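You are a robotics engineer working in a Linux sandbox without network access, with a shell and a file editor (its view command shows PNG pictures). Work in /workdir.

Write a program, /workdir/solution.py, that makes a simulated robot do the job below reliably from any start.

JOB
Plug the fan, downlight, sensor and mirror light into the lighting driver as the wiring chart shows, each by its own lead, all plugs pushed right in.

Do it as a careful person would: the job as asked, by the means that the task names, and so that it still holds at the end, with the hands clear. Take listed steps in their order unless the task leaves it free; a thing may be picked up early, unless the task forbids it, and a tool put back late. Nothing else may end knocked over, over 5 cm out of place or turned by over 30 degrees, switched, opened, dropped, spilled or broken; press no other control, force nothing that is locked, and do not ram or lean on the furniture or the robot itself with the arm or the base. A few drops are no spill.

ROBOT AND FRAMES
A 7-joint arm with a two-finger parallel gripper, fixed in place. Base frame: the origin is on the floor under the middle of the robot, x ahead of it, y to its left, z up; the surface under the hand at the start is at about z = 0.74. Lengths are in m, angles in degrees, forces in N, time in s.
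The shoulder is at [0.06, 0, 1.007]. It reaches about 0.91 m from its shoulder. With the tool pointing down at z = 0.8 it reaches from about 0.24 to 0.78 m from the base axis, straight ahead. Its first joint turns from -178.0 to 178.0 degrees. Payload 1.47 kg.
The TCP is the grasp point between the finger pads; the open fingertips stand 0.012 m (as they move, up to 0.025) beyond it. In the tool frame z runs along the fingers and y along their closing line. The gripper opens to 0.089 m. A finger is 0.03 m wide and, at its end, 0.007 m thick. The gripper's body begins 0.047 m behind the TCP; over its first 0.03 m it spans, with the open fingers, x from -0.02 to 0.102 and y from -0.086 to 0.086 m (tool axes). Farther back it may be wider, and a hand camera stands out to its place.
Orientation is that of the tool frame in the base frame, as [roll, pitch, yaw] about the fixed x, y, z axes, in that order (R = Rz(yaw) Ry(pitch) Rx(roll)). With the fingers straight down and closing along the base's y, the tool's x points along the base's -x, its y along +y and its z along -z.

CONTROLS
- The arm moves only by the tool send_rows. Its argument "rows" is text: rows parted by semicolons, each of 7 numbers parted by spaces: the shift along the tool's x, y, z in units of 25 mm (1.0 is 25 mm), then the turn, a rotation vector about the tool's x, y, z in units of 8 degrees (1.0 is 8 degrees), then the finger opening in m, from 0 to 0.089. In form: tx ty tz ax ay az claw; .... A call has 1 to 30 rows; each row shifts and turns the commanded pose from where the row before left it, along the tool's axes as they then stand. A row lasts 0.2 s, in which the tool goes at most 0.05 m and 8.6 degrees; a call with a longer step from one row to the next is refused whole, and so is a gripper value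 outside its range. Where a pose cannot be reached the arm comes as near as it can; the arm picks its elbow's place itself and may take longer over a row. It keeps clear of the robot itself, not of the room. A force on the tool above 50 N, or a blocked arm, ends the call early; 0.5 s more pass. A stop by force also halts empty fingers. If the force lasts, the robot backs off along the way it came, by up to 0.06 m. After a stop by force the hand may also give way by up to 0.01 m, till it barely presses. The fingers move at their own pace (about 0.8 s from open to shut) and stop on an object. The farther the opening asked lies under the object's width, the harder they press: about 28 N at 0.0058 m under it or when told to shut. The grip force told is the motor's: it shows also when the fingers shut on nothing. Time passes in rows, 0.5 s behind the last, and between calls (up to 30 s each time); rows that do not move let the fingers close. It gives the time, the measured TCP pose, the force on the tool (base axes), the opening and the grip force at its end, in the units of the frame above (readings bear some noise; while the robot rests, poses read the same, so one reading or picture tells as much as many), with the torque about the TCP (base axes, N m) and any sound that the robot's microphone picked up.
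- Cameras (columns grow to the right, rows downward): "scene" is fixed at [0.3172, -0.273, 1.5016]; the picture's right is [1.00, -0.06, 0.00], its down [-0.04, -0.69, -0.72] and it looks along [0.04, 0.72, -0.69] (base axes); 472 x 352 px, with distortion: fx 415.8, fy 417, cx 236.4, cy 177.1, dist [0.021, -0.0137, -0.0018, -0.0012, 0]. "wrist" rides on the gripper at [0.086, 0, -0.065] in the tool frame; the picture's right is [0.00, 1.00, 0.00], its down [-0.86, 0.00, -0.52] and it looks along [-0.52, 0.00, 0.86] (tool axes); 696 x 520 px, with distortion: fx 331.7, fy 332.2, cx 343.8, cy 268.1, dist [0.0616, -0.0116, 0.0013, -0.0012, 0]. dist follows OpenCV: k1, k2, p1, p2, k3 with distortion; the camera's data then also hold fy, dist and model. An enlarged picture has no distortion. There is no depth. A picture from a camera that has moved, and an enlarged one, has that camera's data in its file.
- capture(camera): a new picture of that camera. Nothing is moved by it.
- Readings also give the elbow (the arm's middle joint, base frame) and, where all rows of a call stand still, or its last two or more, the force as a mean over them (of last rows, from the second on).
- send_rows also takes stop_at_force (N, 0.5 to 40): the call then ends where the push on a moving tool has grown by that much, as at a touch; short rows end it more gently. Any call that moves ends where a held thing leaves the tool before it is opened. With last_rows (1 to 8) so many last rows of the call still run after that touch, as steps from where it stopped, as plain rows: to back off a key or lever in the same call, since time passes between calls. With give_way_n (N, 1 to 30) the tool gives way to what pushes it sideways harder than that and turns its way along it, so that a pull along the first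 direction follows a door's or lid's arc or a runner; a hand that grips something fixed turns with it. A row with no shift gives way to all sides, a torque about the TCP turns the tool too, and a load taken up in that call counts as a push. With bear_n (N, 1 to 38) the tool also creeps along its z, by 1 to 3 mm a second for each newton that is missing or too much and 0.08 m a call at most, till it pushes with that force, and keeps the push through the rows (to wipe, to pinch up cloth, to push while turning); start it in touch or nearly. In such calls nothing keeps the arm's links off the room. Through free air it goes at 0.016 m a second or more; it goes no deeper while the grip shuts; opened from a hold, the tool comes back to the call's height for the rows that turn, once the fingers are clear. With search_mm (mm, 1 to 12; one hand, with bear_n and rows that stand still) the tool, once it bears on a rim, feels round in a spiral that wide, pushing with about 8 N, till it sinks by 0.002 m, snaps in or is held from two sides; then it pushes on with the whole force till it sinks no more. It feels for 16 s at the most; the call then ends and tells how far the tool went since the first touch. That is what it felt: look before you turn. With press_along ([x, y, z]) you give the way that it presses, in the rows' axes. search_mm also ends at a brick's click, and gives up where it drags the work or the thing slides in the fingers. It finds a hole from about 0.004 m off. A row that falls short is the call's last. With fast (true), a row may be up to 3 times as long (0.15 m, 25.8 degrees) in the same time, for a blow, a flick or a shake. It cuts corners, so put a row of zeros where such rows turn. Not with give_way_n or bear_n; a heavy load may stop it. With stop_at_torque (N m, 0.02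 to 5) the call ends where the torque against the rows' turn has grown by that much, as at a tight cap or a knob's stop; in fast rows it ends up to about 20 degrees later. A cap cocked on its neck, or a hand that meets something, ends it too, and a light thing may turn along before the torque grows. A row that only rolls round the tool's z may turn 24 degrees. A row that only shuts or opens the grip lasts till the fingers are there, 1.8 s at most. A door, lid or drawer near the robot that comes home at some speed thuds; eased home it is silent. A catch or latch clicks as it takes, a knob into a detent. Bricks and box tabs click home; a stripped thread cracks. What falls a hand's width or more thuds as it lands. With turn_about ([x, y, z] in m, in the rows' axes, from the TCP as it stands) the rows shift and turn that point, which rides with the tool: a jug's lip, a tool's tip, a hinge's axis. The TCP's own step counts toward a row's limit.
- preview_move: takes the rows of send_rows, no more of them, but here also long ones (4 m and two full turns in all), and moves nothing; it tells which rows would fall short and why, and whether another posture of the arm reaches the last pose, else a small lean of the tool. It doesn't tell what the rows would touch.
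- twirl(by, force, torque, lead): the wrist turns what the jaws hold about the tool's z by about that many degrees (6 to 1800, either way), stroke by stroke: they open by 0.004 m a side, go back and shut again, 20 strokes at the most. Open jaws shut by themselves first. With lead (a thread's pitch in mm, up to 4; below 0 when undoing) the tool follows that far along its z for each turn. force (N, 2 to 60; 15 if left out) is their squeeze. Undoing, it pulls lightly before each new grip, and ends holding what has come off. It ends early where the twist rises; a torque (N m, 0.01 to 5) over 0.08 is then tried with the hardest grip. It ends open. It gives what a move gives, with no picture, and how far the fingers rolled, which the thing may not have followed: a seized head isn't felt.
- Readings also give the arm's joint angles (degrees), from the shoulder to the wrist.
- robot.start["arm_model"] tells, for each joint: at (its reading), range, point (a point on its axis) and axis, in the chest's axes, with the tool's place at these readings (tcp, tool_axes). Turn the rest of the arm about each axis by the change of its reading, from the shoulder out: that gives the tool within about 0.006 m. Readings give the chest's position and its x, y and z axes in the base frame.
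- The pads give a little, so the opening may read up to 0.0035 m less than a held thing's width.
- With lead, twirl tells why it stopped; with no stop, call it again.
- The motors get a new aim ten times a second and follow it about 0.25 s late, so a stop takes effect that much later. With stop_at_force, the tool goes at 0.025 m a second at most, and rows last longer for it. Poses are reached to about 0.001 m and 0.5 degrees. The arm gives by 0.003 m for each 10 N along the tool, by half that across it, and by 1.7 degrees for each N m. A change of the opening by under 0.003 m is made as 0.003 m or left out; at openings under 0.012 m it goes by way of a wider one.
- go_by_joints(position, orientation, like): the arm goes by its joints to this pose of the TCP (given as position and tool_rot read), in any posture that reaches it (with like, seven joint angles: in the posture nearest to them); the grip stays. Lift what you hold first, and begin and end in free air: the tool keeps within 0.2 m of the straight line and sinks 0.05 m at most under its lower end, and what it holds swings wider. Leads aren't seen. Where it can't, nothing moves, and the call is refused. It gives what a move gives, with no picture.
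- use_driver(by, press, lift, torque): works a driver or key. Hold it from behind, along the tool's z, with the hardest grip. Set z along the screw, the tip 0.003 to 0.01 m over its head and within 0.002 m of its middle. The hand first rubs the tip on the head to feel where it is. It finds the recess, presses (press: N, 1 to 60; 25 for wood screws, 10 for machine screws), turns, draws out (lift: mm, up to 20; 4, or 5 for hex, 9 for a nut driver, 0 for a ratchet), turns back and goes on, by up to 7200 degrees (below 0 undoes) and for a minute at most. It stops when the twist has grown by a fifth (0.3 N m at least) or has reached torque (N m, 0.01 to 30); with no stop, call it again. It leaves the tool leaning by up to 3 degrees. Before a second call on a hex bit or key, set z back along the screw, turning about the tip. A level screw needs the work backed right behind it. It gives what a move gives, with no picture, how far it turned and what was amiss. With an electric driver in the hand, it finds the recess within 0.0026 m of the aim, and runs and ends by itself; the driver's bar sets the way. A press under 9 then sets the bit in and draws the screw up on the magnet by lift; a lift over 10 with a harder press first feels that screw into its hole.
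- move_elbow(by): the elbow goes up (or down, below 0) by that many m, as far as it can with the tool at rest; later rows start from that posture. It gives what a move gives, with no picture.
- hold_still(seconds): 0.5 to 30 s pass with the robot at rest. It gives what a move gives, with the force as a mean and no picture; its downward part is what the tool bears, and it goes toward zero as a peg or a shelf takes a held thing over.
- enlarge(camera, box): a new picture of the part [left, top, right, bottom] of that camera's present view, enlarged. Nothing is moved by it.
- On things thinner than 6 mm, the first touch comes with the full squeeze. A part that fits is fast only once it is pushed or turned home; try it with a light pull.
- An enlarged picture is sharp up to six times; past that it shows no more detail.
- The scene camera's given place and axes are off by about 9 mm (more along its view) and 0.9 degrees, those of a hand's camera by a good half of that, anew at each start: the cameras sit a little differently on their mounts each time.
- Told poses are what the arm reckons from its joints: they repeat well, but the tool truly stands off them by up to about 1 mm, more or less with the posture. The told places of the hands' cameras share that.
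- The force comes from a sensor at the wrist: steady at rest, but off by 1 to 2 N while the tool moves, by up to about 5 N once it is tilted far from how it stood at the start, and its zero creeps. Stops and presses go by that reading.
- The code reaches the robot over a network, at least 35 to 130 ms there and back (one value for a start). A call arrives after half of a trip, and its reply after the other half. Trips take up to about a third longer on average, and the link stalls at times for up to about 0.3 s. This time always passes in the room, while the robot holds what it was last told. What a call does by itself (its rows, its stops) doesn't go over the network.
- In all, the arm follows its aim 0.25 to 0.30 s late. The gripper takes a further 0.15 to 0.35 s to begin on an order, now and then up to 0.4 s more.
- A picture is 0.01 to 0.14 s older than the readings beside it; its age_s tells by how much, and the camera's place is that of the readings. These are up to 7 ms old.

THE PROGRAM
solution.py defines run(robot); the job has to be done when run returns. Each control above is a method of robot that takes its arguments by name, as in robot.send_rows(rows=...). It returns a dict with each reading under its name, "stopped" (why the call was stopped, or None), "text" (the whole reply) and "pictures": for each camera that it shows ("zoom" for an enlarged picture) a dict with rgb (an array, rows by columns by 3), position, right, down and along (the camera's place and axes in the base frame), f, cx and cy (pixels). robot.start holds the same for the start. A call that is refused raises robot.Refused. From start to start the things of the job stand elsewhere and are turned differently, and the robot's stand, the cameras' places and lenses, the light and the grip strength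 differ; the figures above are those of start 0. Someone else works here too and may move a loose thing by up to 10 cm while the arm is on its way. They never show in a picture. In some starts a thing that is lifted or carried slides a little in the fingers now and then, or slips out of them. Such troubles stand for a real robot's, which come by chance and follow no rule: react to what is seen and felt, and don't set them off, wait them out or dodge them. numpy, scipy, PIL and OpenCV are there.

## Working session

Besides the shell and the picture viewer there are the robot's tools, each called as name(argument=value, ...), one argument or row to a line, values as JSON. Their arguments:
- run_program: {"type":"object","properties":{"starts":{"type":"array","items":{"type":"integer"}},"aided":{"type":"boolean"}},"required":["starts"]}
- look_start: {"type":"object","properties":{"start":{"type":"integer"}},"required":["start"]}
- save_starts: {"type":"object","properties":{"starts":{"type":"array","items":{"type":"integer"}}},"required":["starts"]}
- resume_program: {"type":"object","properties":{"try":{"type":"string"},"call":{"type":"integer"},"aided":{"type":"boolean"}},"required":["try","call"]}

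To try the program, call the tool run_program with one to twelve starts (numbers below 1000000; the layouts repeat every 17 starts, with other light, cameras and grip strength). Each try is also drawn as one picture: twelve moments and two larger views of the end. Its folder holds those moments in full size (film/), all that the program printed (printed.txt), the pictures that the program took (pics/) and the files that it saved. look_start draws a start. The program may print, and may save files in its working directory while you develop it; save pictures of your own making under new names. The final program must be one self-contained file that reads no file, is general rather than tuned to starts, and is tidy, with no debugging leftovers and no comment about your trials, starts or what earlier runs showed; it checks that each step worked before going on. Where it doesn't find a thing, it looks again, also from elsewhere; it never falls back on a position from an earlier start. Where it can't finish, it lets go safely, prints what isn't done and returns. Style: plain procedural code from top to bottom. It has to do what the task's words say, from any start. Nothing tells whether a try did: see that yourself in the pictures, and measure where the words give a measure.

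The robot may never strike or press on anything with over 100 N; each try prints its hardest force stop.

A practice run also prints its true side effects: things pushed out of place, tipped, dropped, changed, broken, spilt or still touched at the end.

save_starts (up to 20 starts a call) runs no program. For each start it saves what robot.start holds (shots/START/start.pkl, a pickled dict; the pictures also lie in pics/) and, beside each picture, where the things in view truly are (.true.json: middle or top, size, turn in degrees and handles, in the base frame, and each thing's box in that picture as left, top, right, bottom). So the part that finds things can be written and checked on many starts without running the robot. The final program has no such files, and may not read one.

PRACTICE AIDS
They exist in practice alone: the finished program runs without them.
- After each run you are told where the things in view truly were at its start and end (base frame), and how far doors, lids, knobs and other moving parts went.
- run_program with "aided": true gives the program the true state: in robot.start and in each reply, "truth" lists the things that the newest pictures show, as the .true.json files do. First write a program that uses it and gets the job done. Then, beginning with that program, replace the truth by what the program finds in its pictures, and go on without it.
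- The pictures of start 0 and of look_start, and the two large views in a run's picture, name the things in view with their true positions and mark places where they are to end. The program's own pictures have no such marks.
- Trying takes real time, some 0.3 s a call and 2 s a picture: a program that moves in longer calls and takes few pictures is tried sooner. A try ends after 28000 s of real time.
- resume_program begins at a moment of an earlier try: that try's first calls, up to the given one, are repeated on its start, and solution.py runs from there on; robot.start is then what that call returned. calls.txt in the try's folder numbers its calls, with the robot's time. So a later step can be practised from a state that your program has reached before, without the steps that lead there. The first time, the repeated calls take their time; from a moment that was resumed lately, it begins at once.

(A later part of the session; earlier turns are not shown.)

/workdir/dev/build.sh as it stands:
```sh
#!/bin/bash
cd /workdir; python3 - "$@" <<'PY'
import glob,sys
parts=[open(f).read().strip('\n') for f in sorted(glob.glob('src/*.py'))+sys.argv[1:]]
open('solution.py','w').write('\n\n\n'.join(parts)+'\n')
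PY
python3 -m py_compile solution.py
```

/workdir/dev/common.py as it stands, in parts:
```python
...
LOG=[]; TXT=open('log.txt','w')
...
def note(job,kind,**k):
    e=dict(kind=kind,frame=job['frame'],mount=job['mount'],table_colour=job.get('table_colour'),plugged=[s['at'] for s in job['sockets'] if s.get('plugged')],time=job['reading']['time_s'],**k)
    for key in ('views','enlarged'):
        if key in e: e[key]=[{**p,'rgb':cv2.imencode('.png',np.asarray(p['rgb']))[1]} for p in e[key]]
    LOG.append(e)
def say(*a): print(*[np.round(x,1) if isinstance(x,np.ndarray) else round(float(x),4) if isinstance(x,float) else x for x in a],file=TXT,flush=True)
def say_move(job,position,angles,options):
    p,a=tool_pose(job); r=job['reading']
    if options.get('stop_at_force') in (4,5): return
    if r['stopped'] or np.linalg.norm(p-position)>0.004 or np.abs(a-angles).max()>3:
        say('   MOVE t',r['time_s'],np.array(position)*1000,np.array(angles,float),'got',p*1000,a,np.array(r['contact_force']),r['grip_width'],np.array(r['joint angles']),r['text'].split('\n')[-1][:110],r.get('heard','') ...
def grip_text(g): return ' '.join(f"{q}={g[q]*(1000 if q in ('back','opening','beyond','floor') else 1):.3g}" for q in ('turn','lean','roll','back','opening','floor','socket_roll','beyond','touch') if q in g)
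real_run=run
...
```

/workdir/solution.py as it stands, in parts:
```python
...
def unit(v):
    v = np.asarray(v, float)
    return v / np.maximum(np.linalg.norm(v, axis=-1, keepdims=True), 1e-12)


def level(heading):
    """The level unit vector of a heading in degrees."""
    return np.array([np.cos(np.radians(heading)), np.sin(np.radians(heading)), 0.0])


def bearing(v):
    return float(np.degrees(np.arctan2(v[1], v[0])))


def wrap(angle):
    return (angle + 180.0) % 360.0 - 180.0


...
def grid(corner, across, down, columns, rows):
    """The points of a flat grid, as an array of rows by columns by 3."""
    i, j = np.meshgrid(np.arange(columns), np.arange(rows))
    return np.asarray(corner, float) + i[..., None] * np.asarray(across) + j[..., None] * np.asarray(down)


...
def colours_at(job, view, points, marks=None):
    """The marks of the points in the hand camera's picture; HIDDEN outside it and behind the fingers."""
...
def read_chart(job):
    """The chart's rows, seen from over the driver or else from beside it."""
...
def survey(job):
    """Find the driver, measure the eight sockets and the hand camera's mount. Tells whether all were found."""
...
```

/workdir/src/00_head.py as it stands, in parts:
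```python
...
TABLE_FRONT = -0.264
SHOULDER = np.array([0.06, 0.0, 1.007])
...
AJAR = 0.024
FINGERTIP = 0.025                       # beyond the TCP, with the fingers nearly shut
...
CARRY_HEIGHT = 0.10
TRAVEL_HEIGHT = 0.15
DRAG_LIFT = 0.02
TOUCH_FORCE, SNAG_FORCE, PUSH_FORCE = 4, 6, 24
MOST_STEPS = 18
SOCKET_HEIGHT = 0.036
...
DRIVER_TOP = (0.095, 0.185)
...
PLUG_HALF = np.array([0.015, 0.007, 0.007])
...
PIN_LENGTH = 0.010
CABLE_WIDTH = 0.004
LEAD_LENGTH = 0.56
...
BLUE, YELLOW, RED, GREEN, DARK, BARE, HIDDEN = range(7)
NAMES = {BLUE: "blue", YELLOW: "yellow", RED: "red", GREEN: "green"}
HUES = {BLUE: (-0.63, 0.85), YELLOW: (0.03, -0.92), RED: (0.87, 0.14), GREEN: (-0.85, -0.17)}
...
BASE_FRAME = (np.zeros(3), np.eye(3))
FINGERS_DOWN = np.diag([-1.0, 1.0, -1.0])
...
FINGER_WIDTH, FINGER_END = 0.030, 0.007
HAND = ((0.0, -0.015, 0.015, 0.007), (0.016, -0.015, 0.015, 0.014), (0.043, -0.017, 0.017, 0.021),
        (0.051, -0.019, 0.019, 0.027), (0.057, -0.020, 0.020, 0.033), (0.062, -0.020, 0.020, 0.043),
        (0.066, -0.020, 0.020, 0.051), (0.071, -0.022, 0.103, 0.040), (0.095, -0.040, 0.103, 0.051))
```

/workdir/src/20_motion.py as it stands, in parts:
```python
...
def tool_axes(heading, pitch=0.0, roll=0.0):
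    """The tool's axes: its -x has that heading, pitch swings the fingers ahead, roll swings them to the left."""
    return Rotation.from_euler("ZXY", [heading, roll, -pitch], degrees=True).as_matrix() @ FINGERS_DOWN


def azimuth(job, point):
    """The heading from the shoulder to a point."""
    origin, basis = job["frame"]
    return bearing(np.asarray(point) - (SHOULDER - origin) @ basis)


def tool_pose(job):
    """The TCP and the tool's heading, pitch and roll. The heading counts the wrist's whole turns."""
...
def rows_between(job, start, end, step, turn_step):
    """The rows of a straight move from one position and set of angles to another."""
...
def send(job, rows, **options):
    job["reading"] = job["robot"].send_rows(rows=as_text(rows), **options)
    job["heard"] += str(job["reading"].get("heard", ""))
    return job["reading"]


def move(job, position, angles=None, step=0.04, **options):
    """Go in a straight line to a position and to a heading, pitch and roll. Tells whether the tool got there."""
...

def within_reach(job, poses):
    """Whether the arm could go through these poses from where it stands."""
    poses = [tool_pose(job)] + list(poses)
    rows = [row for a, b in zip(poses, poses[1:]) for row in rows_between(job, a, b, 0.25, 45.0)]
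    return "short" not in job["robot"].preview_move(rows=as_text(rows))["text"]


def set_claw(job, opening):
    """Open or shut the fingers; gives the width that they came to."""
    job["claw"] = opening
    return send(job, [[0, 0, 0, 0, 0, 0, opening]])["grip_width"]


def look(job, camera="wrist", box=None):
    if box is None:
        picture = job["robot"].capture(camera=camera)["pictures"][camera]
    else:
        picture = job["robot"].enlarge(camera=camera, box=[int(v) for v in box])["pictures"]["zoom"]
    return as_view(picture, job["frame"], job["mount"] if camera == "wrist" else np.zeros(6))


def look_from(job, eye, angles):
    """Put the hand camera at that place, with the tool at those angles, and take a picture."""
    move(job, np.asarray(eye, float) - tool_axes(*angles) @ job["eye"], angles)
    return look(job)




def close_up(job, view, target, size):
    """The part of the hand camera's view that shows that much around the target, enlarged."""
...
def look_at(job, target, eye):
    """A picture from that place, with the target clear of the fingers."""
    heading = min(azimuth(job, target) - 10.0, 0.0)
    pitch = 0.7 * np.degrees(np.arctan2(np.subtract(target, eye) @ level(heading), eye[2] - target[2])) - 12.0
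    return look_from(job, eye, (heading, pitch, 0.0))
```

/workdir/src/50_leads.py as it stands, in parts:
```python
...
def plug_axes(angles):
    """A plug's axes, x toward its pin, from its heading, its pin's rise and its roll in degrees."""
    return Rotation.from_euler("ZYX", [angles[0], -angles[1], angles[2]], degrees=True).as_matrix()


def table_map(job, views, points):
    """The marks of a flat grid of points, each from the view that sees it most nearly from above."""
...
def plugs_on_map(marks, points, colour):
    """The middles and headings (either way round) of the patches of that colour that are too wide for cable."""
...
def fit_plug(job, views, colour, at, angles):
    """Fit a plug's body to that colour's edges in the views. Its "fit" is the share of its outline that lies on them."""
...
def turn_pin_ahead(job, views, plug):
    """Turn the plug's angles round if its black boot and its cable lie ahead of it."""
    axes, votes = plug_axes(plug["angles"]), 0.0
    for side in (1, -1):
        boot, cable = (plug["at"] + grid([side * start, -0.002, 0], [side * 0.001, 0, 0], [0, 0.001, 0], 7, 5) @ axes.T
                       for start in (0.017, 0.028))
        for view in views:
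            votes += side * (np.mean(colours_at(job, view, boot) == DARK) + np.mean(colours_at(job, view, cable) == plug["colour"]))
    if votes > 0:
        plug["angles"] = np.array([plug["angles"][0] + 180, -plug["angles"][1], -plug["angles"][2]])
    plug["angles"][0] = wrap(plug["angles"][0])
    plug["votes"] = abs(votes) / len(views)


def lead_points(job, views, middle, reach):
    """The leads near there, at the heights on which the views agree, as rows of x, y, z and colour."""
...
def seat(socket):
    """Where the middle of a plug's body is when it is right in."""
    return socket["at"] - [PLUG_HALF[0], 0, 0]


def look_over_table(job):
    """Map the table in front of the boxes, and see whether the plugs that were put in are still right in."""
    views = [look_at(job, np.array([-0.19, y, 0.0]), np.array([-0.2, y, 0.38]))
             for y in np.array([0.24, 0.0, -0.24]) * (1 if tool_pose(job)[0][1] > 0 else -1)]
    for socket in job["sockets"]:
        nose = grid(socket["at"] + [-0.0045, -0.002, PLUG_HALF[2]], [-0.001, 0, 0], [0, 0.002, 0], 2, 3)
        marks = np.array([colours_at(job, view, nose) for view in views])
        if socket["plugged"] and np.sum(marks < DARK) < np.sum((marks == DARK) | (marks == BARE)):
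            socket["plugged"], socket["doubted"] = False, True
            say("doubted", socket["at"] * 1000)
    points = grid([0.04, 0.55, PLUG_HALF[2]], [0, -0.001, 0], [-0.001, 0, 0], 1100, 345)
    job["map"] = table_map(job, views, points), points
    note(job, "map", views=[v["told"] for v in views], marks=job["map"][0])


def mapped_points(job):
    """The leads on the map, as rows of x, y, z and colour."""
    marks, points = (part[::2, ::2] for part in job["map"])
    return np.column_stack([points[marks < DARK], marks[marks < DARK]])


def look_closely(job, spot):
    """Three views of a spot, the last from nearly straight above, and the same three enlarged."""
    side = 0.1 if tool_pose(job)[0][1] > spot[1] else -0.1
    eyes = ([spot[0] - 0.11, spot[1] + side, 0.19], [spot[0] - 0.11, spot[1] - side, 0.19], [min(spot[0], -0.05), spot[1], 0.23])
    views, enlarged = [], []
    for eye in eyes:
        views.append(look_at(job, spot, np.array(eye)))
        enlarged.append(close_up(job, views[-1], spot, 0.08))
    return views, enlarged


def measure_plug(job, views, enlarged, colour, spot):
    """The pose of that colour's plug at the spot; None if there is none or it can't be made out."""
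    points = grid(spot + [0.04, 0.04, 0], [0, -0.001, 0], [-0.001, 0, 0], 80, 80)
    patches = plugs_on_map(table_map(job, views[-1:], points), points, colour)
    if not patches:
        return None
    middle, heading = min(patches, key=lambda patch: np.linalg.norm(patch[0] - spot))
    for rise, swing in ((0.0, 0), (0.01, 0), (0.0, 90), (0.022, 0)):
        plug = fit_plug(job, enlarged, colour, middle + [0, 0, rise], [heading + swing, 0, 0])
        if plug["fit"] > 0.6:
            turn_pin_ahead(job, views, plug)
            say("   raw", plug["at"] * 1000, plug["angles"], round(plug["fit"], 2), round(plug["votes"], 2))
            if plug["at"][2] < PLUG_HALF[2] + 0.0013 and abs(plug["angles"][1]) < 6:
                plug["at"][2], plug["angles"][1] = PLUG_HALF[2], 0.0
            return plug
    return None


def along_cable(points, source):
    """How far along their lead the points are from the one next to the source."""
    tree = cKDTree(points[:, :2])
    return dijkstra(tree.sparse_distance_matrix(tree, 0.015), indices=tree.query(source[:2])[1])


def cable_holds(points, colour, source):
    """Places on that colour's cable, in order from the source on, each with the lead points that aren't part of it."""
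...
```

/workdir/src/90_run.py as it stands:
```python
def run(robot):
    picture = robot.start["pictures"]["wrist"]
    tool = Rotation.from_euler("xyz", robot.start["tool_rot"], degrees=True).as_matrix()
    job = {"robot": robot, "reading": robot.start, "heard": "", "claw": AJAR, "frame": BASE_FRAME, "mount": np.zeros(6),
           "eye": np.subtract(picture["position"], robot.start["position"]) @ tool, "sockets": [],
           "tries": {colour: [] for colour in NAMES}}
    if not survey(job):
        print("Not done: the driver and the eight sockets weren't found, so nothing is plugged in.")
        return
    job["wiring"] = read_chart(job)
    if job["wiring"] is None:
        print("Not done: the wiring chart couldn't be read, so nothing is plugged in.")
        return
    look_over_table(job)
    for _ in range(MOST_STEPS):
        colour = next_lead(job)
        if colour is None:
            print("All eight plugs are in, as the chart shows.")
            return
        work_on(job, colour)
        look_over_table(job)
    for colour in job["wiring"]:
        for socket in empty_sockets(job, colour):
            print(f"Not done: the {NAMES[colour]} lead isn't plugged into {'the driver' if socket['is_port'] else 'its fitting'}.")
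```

View /workdir/view/a.png

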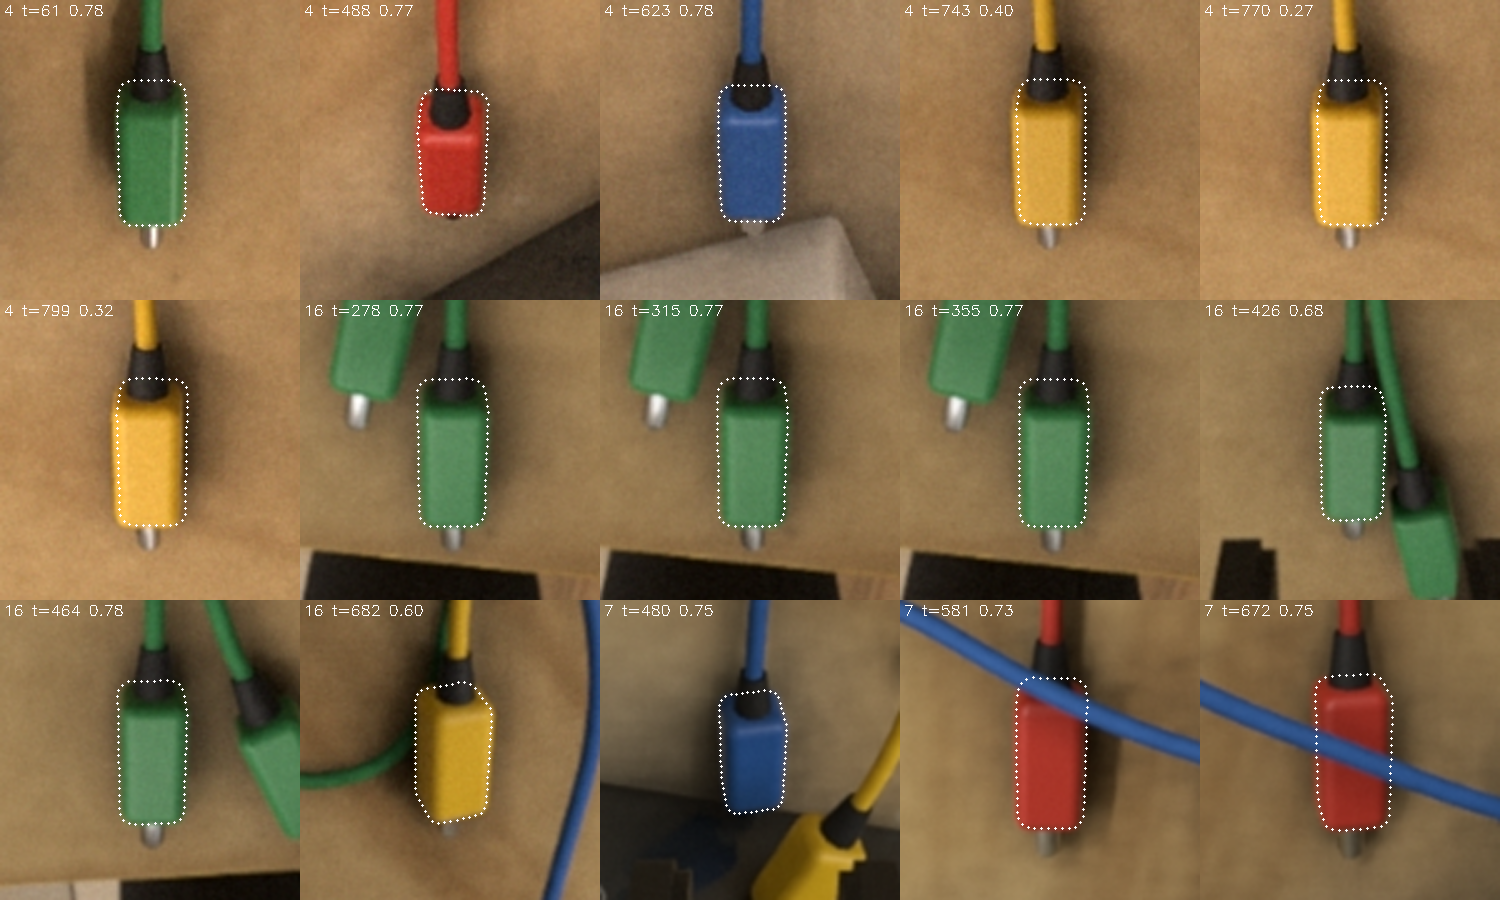

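```bash
cd /workdir; cp -r src src_014; python3 - <<'E'
import re
def sub(f,a,b,n=1):
    s=open(f).read(); assert s.count(a)>=1,(f,a); open(f,'w').write(s.replace(a,b) if n==0 else s.replace(a,b,n))
# ---- motion
sub('src/20_motion.py','''def within_reach(job, poses):''','''def straighten(job, position, angles):
    """If the elbow has swung aside or the wrist has far to turn, go up and then by the joints to over that pose."""
    origin, basis = job["frame"]
    start, start_angles = tool_pose(job)
    joints = job["reading"]["joint angles"]
    if max(abs(joints[2]), abs(joints[4])) < 30 and abs(angles[0] - start_angles[0]) < 120:
        return
    move(job, [min(start[0], -0.12), start[1], max(start[2], SWING_HEIGHT)])
    place = origin + basis @ [position[0], position[1], max(position[2], SWING_HEIGHT)]
    like = [bearing(place - SHOULDER), 20, 0, 100, 0, 60, float(np.clip(azimuth(job, position) - 180 - angles[0], -175, 175))]
    orientation = Rotation.from_matrix(basis @ tool_axes(*angles)).as_euler("xyz", degrees=True)
    try:
        if tool_pose(job)[0][2] > SWING_HEIGHT - 0.04:
            job["reading"] = job["robot"].go_by_joints(position=place.tolist(), orientation=orientation.tolist(), like=like)
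        say("   swung", np.array(joints), "->", np.array(job["reading"]["joint angles"]))
    except job["robot"].Refused as refusal:
        print("The arm keeps its posture:", refusal)


def within_reach(job, poses):''')
sub('src/20_motion.py','''    return look(job)




def close_up''','''    return look(job)


def close_up''')
sub('src/00_head.py','TRAVEL_HEIGHT = 0.15\n','TRAVEL_HEIGHT = 0.15\nSWING_HEIGHT = 0.25\n')
sub('src/00_head.py','DRAG_LIFT = 0.02','DRAG_LIFT = 0.03')
sub('src/00_head.py','MOST_STEPS = 18','MOST_STEPS = 20')
# ---- leads
sub('src/50_leads.py','''    views = [look_at(job, np.array([-0.19, y, 0.0]), np.array([-0.2, y, 0.38]))
             for y in np.array([0.24, 0.0, -0.24]) * (1 if tool_pose(job)[0][1] > 0 else -1)]
''','''    stops = np.array([0.24, 0.0, -0.24]) * (1 if tool_pose(job)[0][1] > 0 else -1)
    unwind(job, np.array([-0.14, stops[0] * 0.6, 0.3]))
    views = [look_at(job, np.array([-0.19, y, 0.0]), np.array([-0.2, y, 0.38])) for y in stops]
''')
sub('src/20_motion.py','''def straighten(job, position, angles):
    """If the elbow has swung aside or the wrist has far to turn, go up and then by the joints to over that pose."""
    origin, basis = job["frame"]
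    start, start_angles = tool_pose(job)
    joints = job["reading"]["joint angles"]
    if max(abs(joints[2]), abs(joints[4])) < 30 and abs(angles[0] - start_angles[0]) < 120:
        return
    move(job, [min(start[0], -0.12), start[1], max(start[2], SWING_HEIGHT)])
    place = origin + basis @ [position[0], position[1], max(position[2], SWING_HEIGHT)]
    like = [bearing(place - SHOULDER), 20, 0, 100, 0, 60, float(np.clip(azimuth(job, position) - 180 - angles[0], -175, 175))]
    orientation = Rotation.from_matrix(basis @ tool_axes(*angles)).as_euler("xyz", degrees=True)
''','''def facing(job, point):
    """The heading nearest to the boxes' that the wrist can take over that point."""
    return min(azimuth(job, point) - 10.0, 0.0)


def unwind(job, position):
    """If the elbow has swung aside or the wrist is wound up, go up, and by the joints to a plain posture over that place."""
    origin, basis = job["frame"]
    (start, angles), joints, heading = tool_pose(job), job["reading"]["joint angles"], facing(job, position)
    if abs(joints[2]) < 30 and abs(angles[0] - heading) < 120:
        return
    move(job, [min(start[0], -0.12), start[1], max(start[2], SWING_HEIGHT)])
    place = origin + basis @ [position[0], position[1], max(position[2], SWING_HEIGHT)]
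    like = [bearing(place - SHOULDER), 20, 0, 100, 0, 60, azimuth(job, position) - 180 - heading]
    orientation = Rotation.from_matrix(basis @ tool_axes(heading)).as_euler("xyz", degrees=True)
''')
sub('src/20_motion.py','    heading = min(azimuth(job, target) - 10.0, 0.0)\n','    heading = facing(job, target)\n')
sub('src/50_leads.py','''    views, enlarged = [], []
    for eye in eyes:
        views.append(look_at(job, spot, np.array(eye)))
        enlarged.append(close_up(job, views[-1], spot, 0.08))
    return views, enlarged
''','''    views, enlarged, above = [], [], np.array([np.clip(spot[0], -0.16, -0.12), spot[1], SWING_HEIGHT])
    unwind(job, above)
    for eye in eyes:
        views.append(look_at(job, spot, np.array(eye)))
        enlarged.append(close_up(job, views[-1], spot, 0.08))
    unwind(job, above)
    return views, enlarged


def pins_and_boots(job, view, spot):
    """Points on both ends of the plugs that lie beside the spot, as rows of x, y, z and DARK."""
    points = grid(spot + [0.08, 0.08, 0], [0, -0.001, 0], [-0.001, 0, 0], 160, 160)
    marks, found = table_map(job, [view], points), [np.zeros((0, 3))]
    for colour in HUES:
        for middle, heading in plugs_on_map(marks, points, colour):
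            for ahead in (level(heading), -level(heading)) if np.linalg.norm(middle - spot) > 0.009 else ():
                aside = 0.002 * np.cross(ahead, [0, 0, 1])
                found.append(grid(middle + 0.016 * ahead - aside + [0, 0, 0.003], 0.0015 * ahead, aside, 7, 3).reshape(-1, 3))
    return np.pad(np.concatenate(found), ((0, 0), (0, 1)), constant_values=DARK)
''')
sub('src/50_leads.py','''    for rise, swing in ((0.0, 0), (0.01, 0), (0.0, 90), (0.022, 0)):
        plug = fit_plug(job, enlarged, colour, middle + [0, 0, rise], [heading + swing, 0, 0])
''','''    for rise, aside, swing in ((0, 0, 0), (0.01, 0, 0), (0, 0, 90), (0.022, 0, 0), (0, 0.008, 0), (0, -0.008, 0)):
        plug = fit_plug(job, enlarged, colour, middle + [0, 0, rise] + aside * level(heading + 90), [heading + swing, 0, 0])
''')
sub('src/50_leads.py','''            say("   raw", plug["at"] * 1000, plug["angles"], round(plug["fit"], 2), round(plug["votes"], 2))
''','')
sub('src/50_leads.py','''    plug["votes"] = abs(votes) / len(views)
''','')
E
cat > src/60_grasp.py <<'E'
# ---------------------------------------------------------------- choosing a grip

def fixed_points(job, middle):
    """Points near there on the row of boxes, on the fans, domes and tubes that stand on them, and on the plugs that are in."""
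    plain = [(0.0, z) for z in np.arange(0, 0.071, 0.005)] + [(x, 0.071) for x in np.arange(0, 0.1, 0.005)]
    tall = ([(x, 0.080) for x in np.arange(0.008, 0.03, 0.005)] + [(0.032, z) for z in np.arange(0.08, 0.118, 0.005)]
            + [(x, 0.117) for x in np.arange(0.032, 0.1, 0.005)])
    boxes = [(x, y, z) for y in np.arange(middle[1] - 0.13, middle[1] + 0.13, 0.005)
             for x, z in plain + (tall if abs(y) > DRIVER_TOP[1] / 2 + 0.03 else [])]
    plugs = [socket["at"] + [-out, y * half, z * half] for socket in job["sockets"] if socket["plugged"]
             for out, half in zip(np.arange(0.005, 0.06, 0.005), [PLUG_HALF[1]] * 6 + [CABLE_WIDTH] * 2 + [CABLE_WIDTH / 2] * 3)
             for y, z in itertools.product((-1, 1), repeat=2)]
    return np.array(boxes + plugs)


def hand_gaps(position, angles, opening, points):
    """How far each point is from the hand, which is taken as solid between its fingers; below 0 inside it."""
    local = (points - position) @ tool_axes(*angles)
    x, y, up = local[:, 0], np.abs(local[:, 1]) - opening / 2, FINGERTIP - local[:, 2]
    gaps = np.full(len(points), np.inf)
    for above, front, back, side in HAND:
        outside = np.stack([np.maximum(front - x, x - back), y - side, above - up])
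        gaps = np.minimum(gaps, np.linalg.norm(np.maximum(outside, 0), axis=0) + np.minimum(outside.max(0), 0))
    return gaps


def clear_way(job, start, end, opening=AJAR):
    """Whether the hand keeps off what is fixed on a straight move from one pose to another."""
    return all(hand_gaps(position, angles, opening, fixed_points(job, position)).min() > 0.001
               for position, angles in zip(np.linspace(start[0], end[0], 9)[1:], np.linspace(start[1], end[1], 9)[1:]))


def wrist_strain(job, position, angles):
    """By how many degrees the last joint would be past its end if the elbow didn't give way."""
    return max(0.0, abs(angles[0] - azimuth(job, position) + 180.0) - 175.0)


def grip_choices(leans, rolls, backs, openings, floors):
    """All grips with these leans and rolls of the hand, shifts toward the cable, openings and fingertip heights.

    The turn is the hand's heading less the plug's: at -180 the camera is on the pin's side."""
    return [{"turn": turn, "lean": lean, "roll": roll, "back": back, "opening": opening, "floor": floor,
             "cost": abs(lean) / 12 + abs(roll) / 8 + (turn == -180) + abs(back - backs[0]) * 100 + (openings[0] - opening) * 100}
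            for turn, lean, roll, back, opening, floor in itertools.product((0, -180, -360), leans, rolls, backs, openings, floors)]


def place_grip(thing, grip):
    """The grip's TCP and angles on a thing, and how far the fingertips then pass the thing's middle."""
    flip = -1 if grip["turn"] == -180 else 1
    angles = np.array([thing["angles"][0] + grip["turn"], flip * grip["lean"], flip * grip["roll"]], float)
    axes = tool_axes(*angles)
    droop = FINGER_WIDTH / 2 * abs(axes[2, 0]) + (grip["opening"] / 2 + FINGER_END) * abs(axes[2, 1])
    beyond = min(0.006, (thing["at"][2] - grip["floor"] - droop) / -axes[2, 2])
    position = thing["at"] - plug_axes(thing["angles"])[:, 0] * grip["back"] + axes[:, 2] * (beyond - FINGERTIP)
    return {**grip, "position": position, "angles": angles, "beyond": beyond}


def clear_grips(job, thing, obstacles, choices, least_beyond):
    """Those of the grips on a thing that keep the hand off what is fixed and off the other leads, the best first.

    Grips that are like one that has been tried at this place come later."""
    fixed, grips = fixed_points(job, thing["at"]), []
    obstacles = obstacles[np.linalg.norm(obstacles[:, :2] - thing["at"][:2], axis=1) < 0.07]
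    for grip in (place_grip(thing, choice) for choice in choices):
        pose = grip["position"], grip["angles"]
        if grip["beyond"] < least_beyond or wrist_strain(job, *pose) > MOST_STRAIN:
            continue
        raised = obstacles[obstacles[:, 2] > grip["floor"] - 0.0005]
        weights = np.where(raised[:, 2] > grip["floor"] + 0.018, 0.3, 1.0)
        touch = weights @ np.clip(0.0025 - hand_gaps(*pose, grip["opening"], raised), 0, 0.006) / 0.03
        if touch < 1 and hand_gaps(*pose, grip["opening"], fixed).min() > 0.002:
            grip["touch"] = touch
            grip["cost"] += 3 * touch + 200 * max(0.0, 0.005 - grip["beyond"]) + wrist_strain(job, *pose) / 30
            grip["cost"] += 4 * sum(np.exp(-(np.linalg.norm(pose[0] - tried) / 0.005) ** 2) for tried in job["grips"])
            grips.append(grip)
    return sorted(grips, key=lambda grip: grip["cost"])


def other_than(plug, points):
    """The lead points that aren't the plug's own body or the start of its own cable."""
    local = (points[:, :3] - plug["at"]) @ plug_axes([*plug["angles"][:2], 0])
    own = (points[:, 3] == plug["colour"]) & (np.abs(local[:, 0] + 0.012) < 0.033) & (np.abs(local[:, 1]) < 0.0115)
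    return points[~own, :3]


def hover(grip):
    return grip["position"] - 0.075 * tool_axes(*grip["angles"])[:, 2], grip["angles"]


def can_carry(job, grip, position, angles):
    """Whether the arm can get into a grip, and from there over to a pose."""
    return within_reach(job, [hover(grip), (grip["position"], grip["angles"]), hover(grip),
                              (position + [-0.03, 0, 0.045], angles), (position, angles)])


def seated_pose(plug, grip, socket, roll):
    """The TCP and angles at which the held plug is right in the socket, rolled by that much about its pin."""
    aim = Rotation.from_euler("x", roll, degrees=True).as_matrix() @ plug_axes([*plug["angles"][:2], grip["roll"]]).T
    heading, roll, pitch = Rotation.from_matrix(aim @ tool_axes(*grip["angles"]) @ FINGERS_DOWN).as_euler("ZXY", degrees=True)
    return seat(socket) + aim @ (grip["position"] - plug["at"]), np.array([grip["turn"] + wrap(heading - grip["turn"]), -pitch, roll])


def grip_for_plugging(job, plug, points, socket):
    """A grip in which the plug can be picked up and pushed into the socket; None if there is none."""
    choices = grip_choices((0, 10, 20), (0, 8, -8, 15, -15), (0.007, 0.003, 0.012, 0.017), (AJAR, 0.02), (0.001, 0.0048))
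    fixed, plans, postures = fixed_points(job, socket["at"]), [], set()
    for grip in clear_grips(job, plug, other_than(plug, points), choices, 0.0005):
        for roll in (0,) if socket["is_port"] else (0, 15, -15):
            posture, seated = (grip["turn"], grip["lean"], grip["roll"], roll), seated_pose(plug, grip, socket, roll)
            strain = wrist_strain(job, *seated)
            if posture not in postures and strain < MOST_STRAIN and hand_gaps(*seated, AJAR, fixed).min() > 0.002:
                postures.add(posture)
                plans.append((grip["cost"] + abs(roll) / 10 + strain / 30, {**grip, "socket_roll": roll}, seated))
    for _, grip, seated in sorted(plans, key=lambda plan: plan[0])[:30]:
        if can_carry(job, grip, seated[0] + [0.008, 0, 0], seated[1]):
            return grip
    return None


def crowding(job, colour, spot, places):
    """How bad each place is for the plug that now lies at the spot: near other leads, the boxes or the edge, or too far off."""
    points = mapped_points(job)
    own = np.flatnonzero(points[:, 3] == colour)
    others = np.delete(points, own[along_cable(points[own], spot) < 0.16], 0) if len(own) else points
    room = cKDTree(others[:, :2]).query(places[:, :2])[0]
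    way = np.linalg.norm((places - spot)[:, :2], axis=1)
    costs = 0.15 * way + np.maximum(0.04 - way, 0) - np.minimum(room, 0.04) + 0.5 * np.maximum(np.abs(places[:, 0] + 0.145) - 0.035, 0)
    for socket in job["wiring"][colour]:
        costs += socket["plugged"] * np.maximum(np.linalg.norm(places - socket["at"], axis=1) - 0.65 * LEAD_LENGTH, 0)
    return costs


def around(point, distances):
    """Places on level rings round a point."""
    return np.array([point + distance * level(heading) for distance in distances for heading in range(0, 360, 20)])


def laying_pose(thing, grip, place, turn):
    """The TCP and angles that lay the held thing down at a place, turned by that much."""
    swing = Rotation.from_euler("z", turn, degrees=True).as_matrix()
    return place + swing @ (grip["position"] - thing["at"]), grip["angles"] + [turn, 0, 0]


def where_to_lay(job, plug, grip):
    """The pose in which to lay a gripped plug down in the open, if possible turned toward the boxes."""
    places = around(np.array([*plug["at"][:2], PLUG_HALF[2]]), (0.03, 0.06, 0.09, 0.12, 0.15))
    costs = crowding(job, plug["colour"], plug["at"], places)
    toward_boxes = -float(np.clip(plug["angles"][0], -45, 45))
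    for k, turn in itertools.product(np.argsort(costs)[:10], (toward_boxes, 0.0)):
        position, angles = laying_pose(plug, grip, places[k], turn)
        if clear_way(job, (position + [0, 0, 0.05], angles), (position, angles)) and can_carry(job, grip, position, angles):
            return position, angles
    return None


def where_to_drag(job, colour, spot, hold, grip):
    """The TCP to which to drag a hold on the cable so that the plug at the spot follows it into the open."""
    ends = around(hold["at"], (0.05, 0.08, 0.11))
    trailing = ends - unit(ends - spot) * np.linalg.norm(hold["at"] - spot)
    pulled = np.linalg.norm(ends - spot, axis=1) > np.linalg.norm(hold["at"] - spot)
    costs = crowding(job, colour, spot, 0.7 * np.where(pulled[:, None], trailing, spot) + 0.3 * (spot + ends - hold["at"]))
    costs += (ends[:, 0] > -0.04) | (ends[:, 0] < TABLE_FRONT + 0.015)
    for socket in job["wiring"][colour]:
        slack = max(np.linalg.norm(hold["at"] - socket["at"]), 0.75 * LEAD_LENGTH - np.linalg.norm(hold["at"] - spot))
        costs += socket["plugged"] * (np.linalg.norm(ends - socket["at"], axis=1) > slack)
    lift, angles = np.array([0, 0, DRAG_LIFT]), grip["angles"]
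    for k in np.argsort(costs)[:min(15, np.sum(costs < 0.5))]:
        position = grip["position"] + ends[k] - hold["at"]
        if (clear_way(job, (grip["position"] + lift, angles), (position + lift, angles))
                and clear_way(job, (position + lift, angles), (position, angles)) and can_carry(job, grip, position, angles)):
            return position
    return None
E
cat > src/70_act.py <<'E'
# ---------------------------------------------------------------- handling the plugs

def rise(job):
    """Go straight up, if the tool is too low to travel."""
    position = tool_pose(job)[0]
    if position[2] < TRAVEL_HEIGHT:
        move(job, [position[0], position[1], TRAVEL_HEIGHT])


def let_go(job, opening=AJAR):
    """Open the fingers and draw them back along their own length."""
    set_claw(job, opening)
    position, angles = tool_pose(job)
    move(job, position - 0.05 * tool_axes(*angles)[:, 2], step=0.01, stop_at_force=SNAG_FORCE)
    rise(job)
    job["claw"] = AJAR


def reach_for(job, grip):
    """Bring the hand over a grip."""
    position, angles = hover(grip)
    job["claw"] = grip["opening"]
    return move(job, [position[0], position[1], TRAVEL_HEIGHT], angles) and move(job, position, angles)


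def lower_into(job, grip):
    """Lower the hand gently into a grip; gives by how much it fell short."""
    move(job, grip["position"] - 0.04 * tool_axes(*grip["angles"])[:, 2], grip["angles"], step=0.02)
    move(job, grip["position"], grip["angles"], step=0.004, stop_at_force=TOUCH_FORCE)
    job["grips"].append(grip["position"])
    return np.linalg.norm(tool_pose(job)[0] - grip["position"])


def close_on(job, grip, least, most):
    """Lower the hand into a grip and shut it. Unless it then holds something of that width, it lets go again."""
    short = lower_into(job, grip)
    held = short < np.clip(grip["beyond"] + 0.001, 0.002, 0.0055) and least < set_claw(job, 0.0) < most
    say("   grip", held, "short", round(short * 1000, 1), "width", job["reading"]["grip_width"])
    if not held:
        let_go(job, grip["opening"])
    return held


def still_there(job, plug):
    """Whether the hand camera shows the plug where it was measured."""
    view = look(job)
    marks = colours_at(job, view, plug["at"] + grid([-0.011, -0.004, 0], [0.002, 0, 0], [0, 0.002, 0], 12, 5) @ plug_axes(plug["angles"]).T)
    note(job, "hover", views=[view["told"]], plug=plug, share=np.mean(marks == plug["colour"]))
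    return np.sum(marks == plug["colour"]) >= 3 * np.sum(marks == BARE)


def pick_up(job, plug, grip):
    """Grip the plug, provided that it still lies where it was measured."""
    if reach_for(job, grip) and still_there(job, plug) and close_on(job, grip, 0.012, 0.0175):
        grip["position"], grip["angles"] = tool_pose(job)
        return True
    say("   not picked")
    rise(job)
    return False


def haul(job, position, angles=None):
    """Move with a lead in the hand, stopping if it catches or slips out."""
    return move(job, position, angles, step=0.02, stop_at_force=SNAG_FORCE)


def carry(job, position, angles):
    """Take the held plug up, over and down to a pose."""
    start = tool_pose(job)[0]
    return (haul(job, [start[0], start[1], CARRY_HEIGHT])
            and haul(job, [min(start[0], -0.06), start[1], CARRY_HEIGHT])
            and haul(job, [min(position[0], -0.06), position[1], CARRY_HEIGHT], angles)
            and haul(job, position, angles))


def lay_down(job, height):
    """Lower what the hand holds till it touches or the TCP is at that height, and let go."""
    position, angles = tool_pose(job)
    for x in np.arange(position[0], position[0] - 0.1, -0.02):
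        if job["reading"]["grip_width"] > 0.001 and clear_way(job, ([x, *position[1:]], angles), ([x, position[1], height], angles)):
            haul(job, [x, *position[1:]])
            move(job, [*tool_pose(job)[0][:2], height], step=0.004, stop_at_force=TOUCH_FORCE)
            break
    let_go(job)


def press(job, force, rows, **options):
    """Bear on the socket with that force."""
    ahead = [float(part) for part in tool_axes(*tool_pose(job)[1])[0]]
    send(job, [[0, 0, 0, 0, 0, 0, job["claw"]]] * rows, bear_n=force, press_along=ahead, **options)


def push_home(job, position, angles):
    """Push the held plug into its socket, feeling for the hole if need be. Tells whether it snapped in."""
    job["heard"] = ""
    move(job, position + [0.004, 0, 0], angles, step=0.001, stop_at_force=5)
    for search in (0, 4, 7):
        if "snap" in job["heard"] and search or job["reading"]["grip_width"] < 0.01:
            break
        if search:
            say("   search", search, (tool_pose(job)[0] - position) * 1000)
            press(job, 20, 3, search_mm=search)
        press(job, PUSH_FORCE + search, 8)
        press(job, 1, 6)
    off = tool_pose(job)[0] - position
    say("   pushed", off * 1000, job["heard"])
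    return "snap" in job["heard"] and "pop" not in job["heard"] and np.linalg.norm(off[1:]) < 0.012


def plug_in(job, sighting):
    """Pick the plug up and put it into its socket; if it won't go in, lay it down again. Tells whether it tried."""
    plug, socket = sighting["plug"], sighting["socket"]
    grip = plug and grip_for_plugging(job, plug, sighting["near"], socket)
    if not grip:
        return False
    say("   plug in", grip_text(grip))
    if not pick_up(job, plug, grip):
        return True
    position, angles = seated_pose(plug, grip, socket, grip["socket_roll"])
    table_level = grip["position"][2] - plug["at"][2] + PLUG_HALF[2]
    if (plug["at"] + plug_axes(plug["angles"])[:, 0] * (PLUG_HALF[0] + PIN_LENGTH))[0] > -0.002:
        haul(job, grip["position"] - level(plug["angles"][0]) * 0.015)
    if carry(job, position - [0.03, 0, 0], angles) and haul(job, position - [0.018, 0, 0], angles):
        note(job, "hand", views=[look(job, box=[250, 270, 440, 470])["told"]], plug=plug, grip=dict(grip), pose=tool_pose(job))
        if push_home(job, position, angles):
            socket["plugged"] = True
            let_go(job)
            return True
        move(job, tool_pose(job)[0] - [0.03, 0, 0], step=0.003, stop_at_force=25)
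        laying = where_to_lay(job, {**plug, "angles": np.zeros(3), "at": seat(socket)}, {**grip, "position": position, "angles": angles})
        if laying is not None:
            carry(job, laying[0] + [0, 0, 0.02], laying[1])
    lay_down(job, table_level)
    return True


def shift_plug(job, sighting):
    """Take a plug that can't be gripped well, by any part of its body, and lay it in the open. Tells whether it tried."""
    plug, postures = sighting["plug"], {}
    choices = grip_choices((0, 15, -15), (0, 10, -10, 20, -20, 28, -28), (0.004, -0.005, 0.013, -0.014, 0.021, -0.022),
                           (AJAR, 0.019), (0.001, 0.0048))
    for grip in clear_grips(job, plug, other_than(plug, sighting["near"]), choices, -0.002) if plug else ():
        postures.setdefault((grip["turn"], grip["lean"], grip["roll"]), grip)
    for grip in list(postures.values())[:6]:
        laying = can_carry(job, grip, *hover(grip)) and where_to_lay(job, plug, grip)
        if laying:
            say("   shift", grip_text(grip), "to", laying[0] * 1000, laying[1][0])
            if pick_up(job, plug, grip):
                slid = grip["position"] - level(plug["angles"][0]) * np.sign(grip["back"]) * 0.035 + [0, 0, 0.003]
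                if abs(grip["back"]) > 0.01 and clear_way(job, (grip["position"], grip["angles"]), (slid, grip["angles"])):
                    haul(job, slid)
                carry(job, laying[0] + [0, 0, 0.02], laying[1])
                lay_down(job, laying[0][2])
            return True
    return False


def slide_plug(job, sighting):
    """Press the shut fingertips lightly on a plug and slide it into the open. Tells whether it tried."""
    plug, spot = sighting["plug"], sighting["spot"]
    middle, heading = (plug["at"], plug["angles"][0]) if plug else (spot, 0.0)
    near = sighting["near"][np.linalg.norm(sighting["near"][:, :2] - middle[:2], axis=1) > 0.018, :3]
    choices = grip_choices((0,), (0,), (0.0, 0.007, -0.007, 0.013, -0.013), (0.0,), (2 * PLUG_HALF[2],))
    grips = [grip for way, along in itertools.product((heading, 0.0, 45.0, -45.0), (0.0, 0.009, -0.009))
             for grip in clear_grips(job, {"at": np.append((middle + along * level(heading))[:2], 2 * PLUG_HALF[2]),
                                           "angles": np.array([way, 0, 0])}, near, choices, -0.001)]
    ways = around(np.zeros(3), (0.05, 0.08))
    ways = ways[np.argsort(crowding(job, sighting["colour"], middle, middle + ways))[:8]]
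    for grip in sorted(grips, key=lambda grip: grip["cost"] + 100 * np.linalg.norm((grip["position"] - middle)[:2]))[:8]:
        start = grip["position"], grip["angles"]
        way = next((way for way in ways if clear_way(job, start, (start[0] + way, start[1]), 0.0)), None)
        if way is not None and within_reach(job, [hover(grip), start, (start[0] + way, start[1])]):
            say("   slide", grip["position"] * 1000, grip["angles"][0], "by", way * 1000)
            if reach_for(job, grip) and lower_into(job, {**grip, "position": start[0] - [0, 0, 0.003]}) < 0.016:
                start = tool_pose(job)
                send(job, rows_between(job, start, (start[0] + way, start[1]), 0.004, 8.0), bear_n=3)
                say("   slid", start[0] * 1000, tool_pose(job)[0] * 1000, np.array(job["reading"]["contact_force"]), job["reading"]["stopped"])
            let_go(job, 0.0)
            return True
    return False


def first_hold(job, points, colour, source, skip):
    """The first place on the cable, past that distance from the source, where it can be gripped, and the grips for it."""
    choices = grip_choices((0, 10, -10), (0,), (0.0,), (0.02, 0.015), (-0.002,))
    for hold, obstacles in cable_holds(points, colour, source):
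        if hold["distance"] >= skip and hold["at"][0] > TABLE_FRONT + 0.005:
            grips = clear_grips(job, hold, obstacles, choices, 0.0005)
            if grips and grips[0]["cost"] < 4:
                return hold, grips
    return None, []


def drag_plug(job, sighting):
    """Take the cable next to a plug and drag the plug into the open. Tells whether it tried."""
    colour, spot = sighting["colour"], sighting["spot"]
    rough, _ = first_hold(job, mapped_points(job) - [0, 0, 0.004, 0], colour, spot, 0.04 + 0.025 * (sighting["tried"] % 4))
    if rough is None:
        return False
    views, _ = look_closely(job, rough["at"])
    points = np.concatenate([lead_points(job, views, rough["at"], 0.06), pins_and_boots(job, views[-1], rough["at"])])
    hold, grips = first_hold(job, points, colour, rough["at"] + level(rough["angles"][0]) * 0.02, 0.012)
    note(job, "cable", views=[v["told"] for v in views], at=rough["at"], colour=colour, plug=None, points=points)
    for grip in grips[:6]:
        end = where_to_drag(job, colour, spot, hold, grip) if can_carry(job, grip, *hover(grip)) else None
        if end is not None:
            say("   drag", hold["at"] * 1000, rough["distance"], "to", end * 1000)
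            if reach_for(job, grip) and close_on(job, grip, 0.001, 0.006):
                lift = np.array([0, 0, DRAG_LIFT])
                if haul(job, grip["position"] + lift):
                    haul(job, end + lift)
                lay_down(job, end[2])
            rise(job)
            return True
    return False
E
cat > src/80_plan.py <<'E'
# ---------------------------------------------------------------- what to do next

def empty_sockets(job, colour):
    return [socket for socket in job["wiring"][colour] if not socket["plugged"]]


def loose_plugs(job, colour):
    """Where the map shows that lead's loose plugs, the one farthest from the boxes first."""
    spots = [middle for middle, _ in plugs_on_map(*job["map"], colour) if middle[0] > TABLE_FRONT - 0.005]
    return sorted(spots[:len(empty_sockets(job, colour))], key=lambda spot: spot[0])


def hidden_ends(job, colour, spots):
    """Where a plug that the map doesn't show may be: at the cable's far end, at the table's edge or at the boxes."""
    points = mapped_points(job)
    cable = points[(points[:, 3] == colour) & (points[:, 0] > TABLE_FRONT), :3]
    known = spots + [seat(socket) for socket in job["wiring"][colour] if socket["plugged"]]
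    if len(known) > 1 or not len(cable):
        return []
    distances = along_cable(cable, (known or cable)[0])
    far = cable[np.linalg.norm(cable - (known or cable)[0], axis=1) > 0.07]
    ends = [cable[np.where(np.isfinite(distances), distances, 0).argmax()]]
    return ends + ([far[far[:, 0].argmin()], far[far[:, 0].argmax()]] if len(far) else [])


def hindrance(job, colour):
    """How much this lead, once it is plugged in, would lie over the other leads' loose plugs."""
    left, right = (socket["at"][:2] for socket in job["wiring"][colour])
    bend = (left + right) / 2 - [np.sqrt(max(LEAD_LENGTH ** 2 - np.sum((left - right) ** 2), 0)) / 2, 0]
    course = np.concatenate([np.linspace(end, bend, 40) for end in (left, right)])
    spots = [spot for other in job["wiring"] if other != colour for spot in loose_plugs(job, other)]
    return sum(np.exp(-(np.linalg.norm(course - spot[:2], axis=1).min() / 0.035) ** 2 + spot[0] / 0.12) for spot in spots)


def next_lead(job):
    """The lead to work on: one that is half done, else the least hindering; leads that keep failing wait their turn."""
    colours = [colour for colour in job["wiring"] if empty_sockets(job, colour)]
    return min(colours, default=None,
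               key=lambda colour: (job["steps"][colour] // 7, len(empty_sockets(job, colour)), hindrance(job, colour)))


def socket_for(job, colour, spot, spots, middle):
    """The socket for the plug at the spot, chosen so that the lead's two legs won't cross."""
    sockets = sorted(empty_sockets(job, colour), key=lambda socket: -socket["at"][1])
    others = [other for other in spots if other is not spot]
    if len(sockets) == 2 and others:
        return sockets[int(np.cross(others[0] - spot, middle - spot)[2] > 0)]
    return min(sockets, key=lambda socket: np.linalg.norm(socket["at"] - spot))


def sight_plug(job, colour, spot, spots):
    """Look closely at a spot: gives the plug there, if it is made out, the leads round it and the socket that it is for."""
    points = mapped_points(job)
    middle = np.append(points[points[:, 3] == colour, :3], [spot], 0).mean(0)
    views, enlarged = look_closely(job, spot)
    plug = measure_plug(job, views, enlarged, colour, spot)
    near = np.concatenate([lead_points(job, views, spot, 0.06), pins_and_boots(job, views[-1], plug["at"] * [1, 1, 0] + [0, 0, PLUG_HALF[2]] if plug else spot)])
    if plug:
        outward = bearing(plug["at"] - middle)
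        plug["angles"][0] = outward + wrap(plug["angles"][0] - outward)
    note(job, "close", views=[v["told"] for v in views], enlarged=[v["told"] for v in enlarged], at=spot, colour=colour, plug=plug, points=near)
    say(" ", NAMES[colour], spot[:2] * 1000, plug and (plug["at"] * 1000).round().tolist(), plug and plug["angles"].round().tolist(), "->", round(socket_for(job, colour, spot, spots, middle)["at"][1], 3))
    return {"colour": colour, "spot": spot, "plug": plug, "near": near, "socket": socket_for(job, colour, spot, spots, middle)}


def check_plug(job, colour, socket):
    """Look closely at a plug that seemed to have come out; if it sticks out of its socket, put it in again."""
    sighting = sight_plug(job, colour, seat(socket), [])
    socket["doubted"] = False
    if sighting["plug"]:
        socket["plugged"] = np.linalg.norm(sighting["plug"]["at"] - seat(socket)) < 0.003
        if not socket["plugged"]:
            plug_in(job, sighting)


def work_on(job, colour):
    """Do one thing for a lead: plug in one of its plugs, or else bring one to where it can be gripped.

    Each way of going about it comes later the more often it has been tried at that spot."""
    job["steps"][colour] += 1
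    for socket in empty_sockets(job, colour):
        if socket["doubted"]:
            return check_plug(job, colour, socket)
    spots = loose_plugs(job, colour)
    ends, options, sightings = hidden_ends(job, colour, spots), [], {}
    for k, spot in enumerate(spots + ends):
        for act, delay in ((plug_in, 0.0), (shift_plug, 1.2), (slide_plug, 1.4), (drag_plug, 1.6)):
            tried = sum(earlier is act and np.linalg.norm(spot - place) < 0.015 for earlier, place in job["tries"])
            if k < len(spots) or act is not slide_plug:
                options.append((tried + delay + 0.05 * k + 0.3 * (k >= len(spots)), k, spot, act, tried))
    for _, k, spot, act, tried in sorted(options, key=lambda option: option[0]):
        if k not in sightings:
            sightings[k] = sight_plug(job, colour, spot, spots)
        if act(job, {**sightings[k], "tried": tried}):
            job["tries"].append((act, spot))
            return
    say("   nothing to do")
    job["tries"].extend((drag_plug, spot) for spot in spots + ends)
    job["steps"][colour] += 3
E
python3 - <<'E'
def sub(f,a,b,n=1):
    s=open(f).read(); assert s.count(a)>=1,(f,a); open(f,'w').write(s.replace(a,b) if n==0 else s.replace(a,b,n))
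sub('/workdir/src/90_run.py','''"tries": {colour: [] for colour in NAMES}}''','''"steps": dict.fromkeys(NAMES, 0), "tries": [], "grips": []}''')
sub('/workdir/src/00_head.py','MOST_STEPS = 20','MOST_STEPS = 20\nMOST_STRAIN = 55')
sub('/workdir/src/50_leads.py','''    note(job, "map",''','''    say("map", sum(e["kind"] == "map" for e in LOG), "t", round(job["reading"]["time_s"]), "in", sum(s["plugged"] for s in job["sockets"]))
    note(job, "map",''')
sub('/workdir/dev/common.py','''    if r['stopped'] or np.linalg.norm(p-position)>0.004 or np.abs(a-angles).max()>3:
        say('   MOVE t',r['time_s'],np.array(position)*1000,np.array(angles,float),'got',p*1000,a,np.array(r['contact_force']),r['grip_width'],np.array(r['joint angles']),r['text'].split('\\n')[-1][:110],r.get('heard',''))''',
'''    loose=position[2]>0.12
    if r['stopped'] or np.linalg.norm(p-position)>(0.04 if loose else 0.004) or np.abs(a-angles).max()>(15 if loose else 3):
        I=lambda v:np.rint(v).astype(int).tolist()
        say('   MOVE',I(np.array(position)*1000),I(angles),'got',I(p*1000),I(a),'F',I(r['contact_force']),r['grip_width'],'J',I(r['joint angles']),str(r['stopped'])[:50],r.get('heard',''))''')
sub('/workdir/dev/common.py','''def grip_text(g): return ' '.join(f"{q}={''','''def grip_text(g): return ' '.join(f"{q[:2]}={''')
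sub('/workdir/dev/common.py','''    LOG.append(e)''','''    if kind=='map': e['state']={q:job[q] for q in ('frame','mount','eye','sockets','wiring','table_colour')}; e['state']=pickle.dumps(e['state'])
    LOG.append(e)''')
E
cat > dev/x_slide.py <<'E'
def real_run(robot):
    picture = robot.start["pictures"]["wrist"]
    tool = Rotation.from_euler("xyz", robot.start["tool_rot"], degrees=True).as_matrix()
    job = {"robot": robot, "reading": robot.start, "heard": "", "claw": AJAR, "frame": BASE_FRAME, "mount": np.zeros(6),
           "eye": np.subtract(picture["position"], robot.start["position"]) @ tool, "sockets": [], "steps": dict.fromkeys(NAMES, 0), "tries": [], "grips": []}
    survey(job); job["wiring"] = read_chart(job); look_over_table(job)
    for colour in (BLUE,RED):
        spots=loose_plugs(job,colour)
        s=sight_plug(job,colour,spots[-1],spots)
        say(slide_plug(job,s))
        look_over_table(job)
E
dev/build.sh dev/common.py dev/x_slide.py; grep -n "BOX_HEIGHT\|box_points\|clear_of_boxes\|free_spots" solution.py
```

```text
24:BOX_HEIGHT = 0.070
321:    points = grid([-0.9, -0.9, TABLE_Z + BOX_HEIGHT], [0, step, 0], [step, 0, 0], 450, 450)
338:            frame = row_frame(points[at] - level(ahead) * DRIVER_TOP[0] / 2 - [0, 0, BOX_HEIGHT], ahead)
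```

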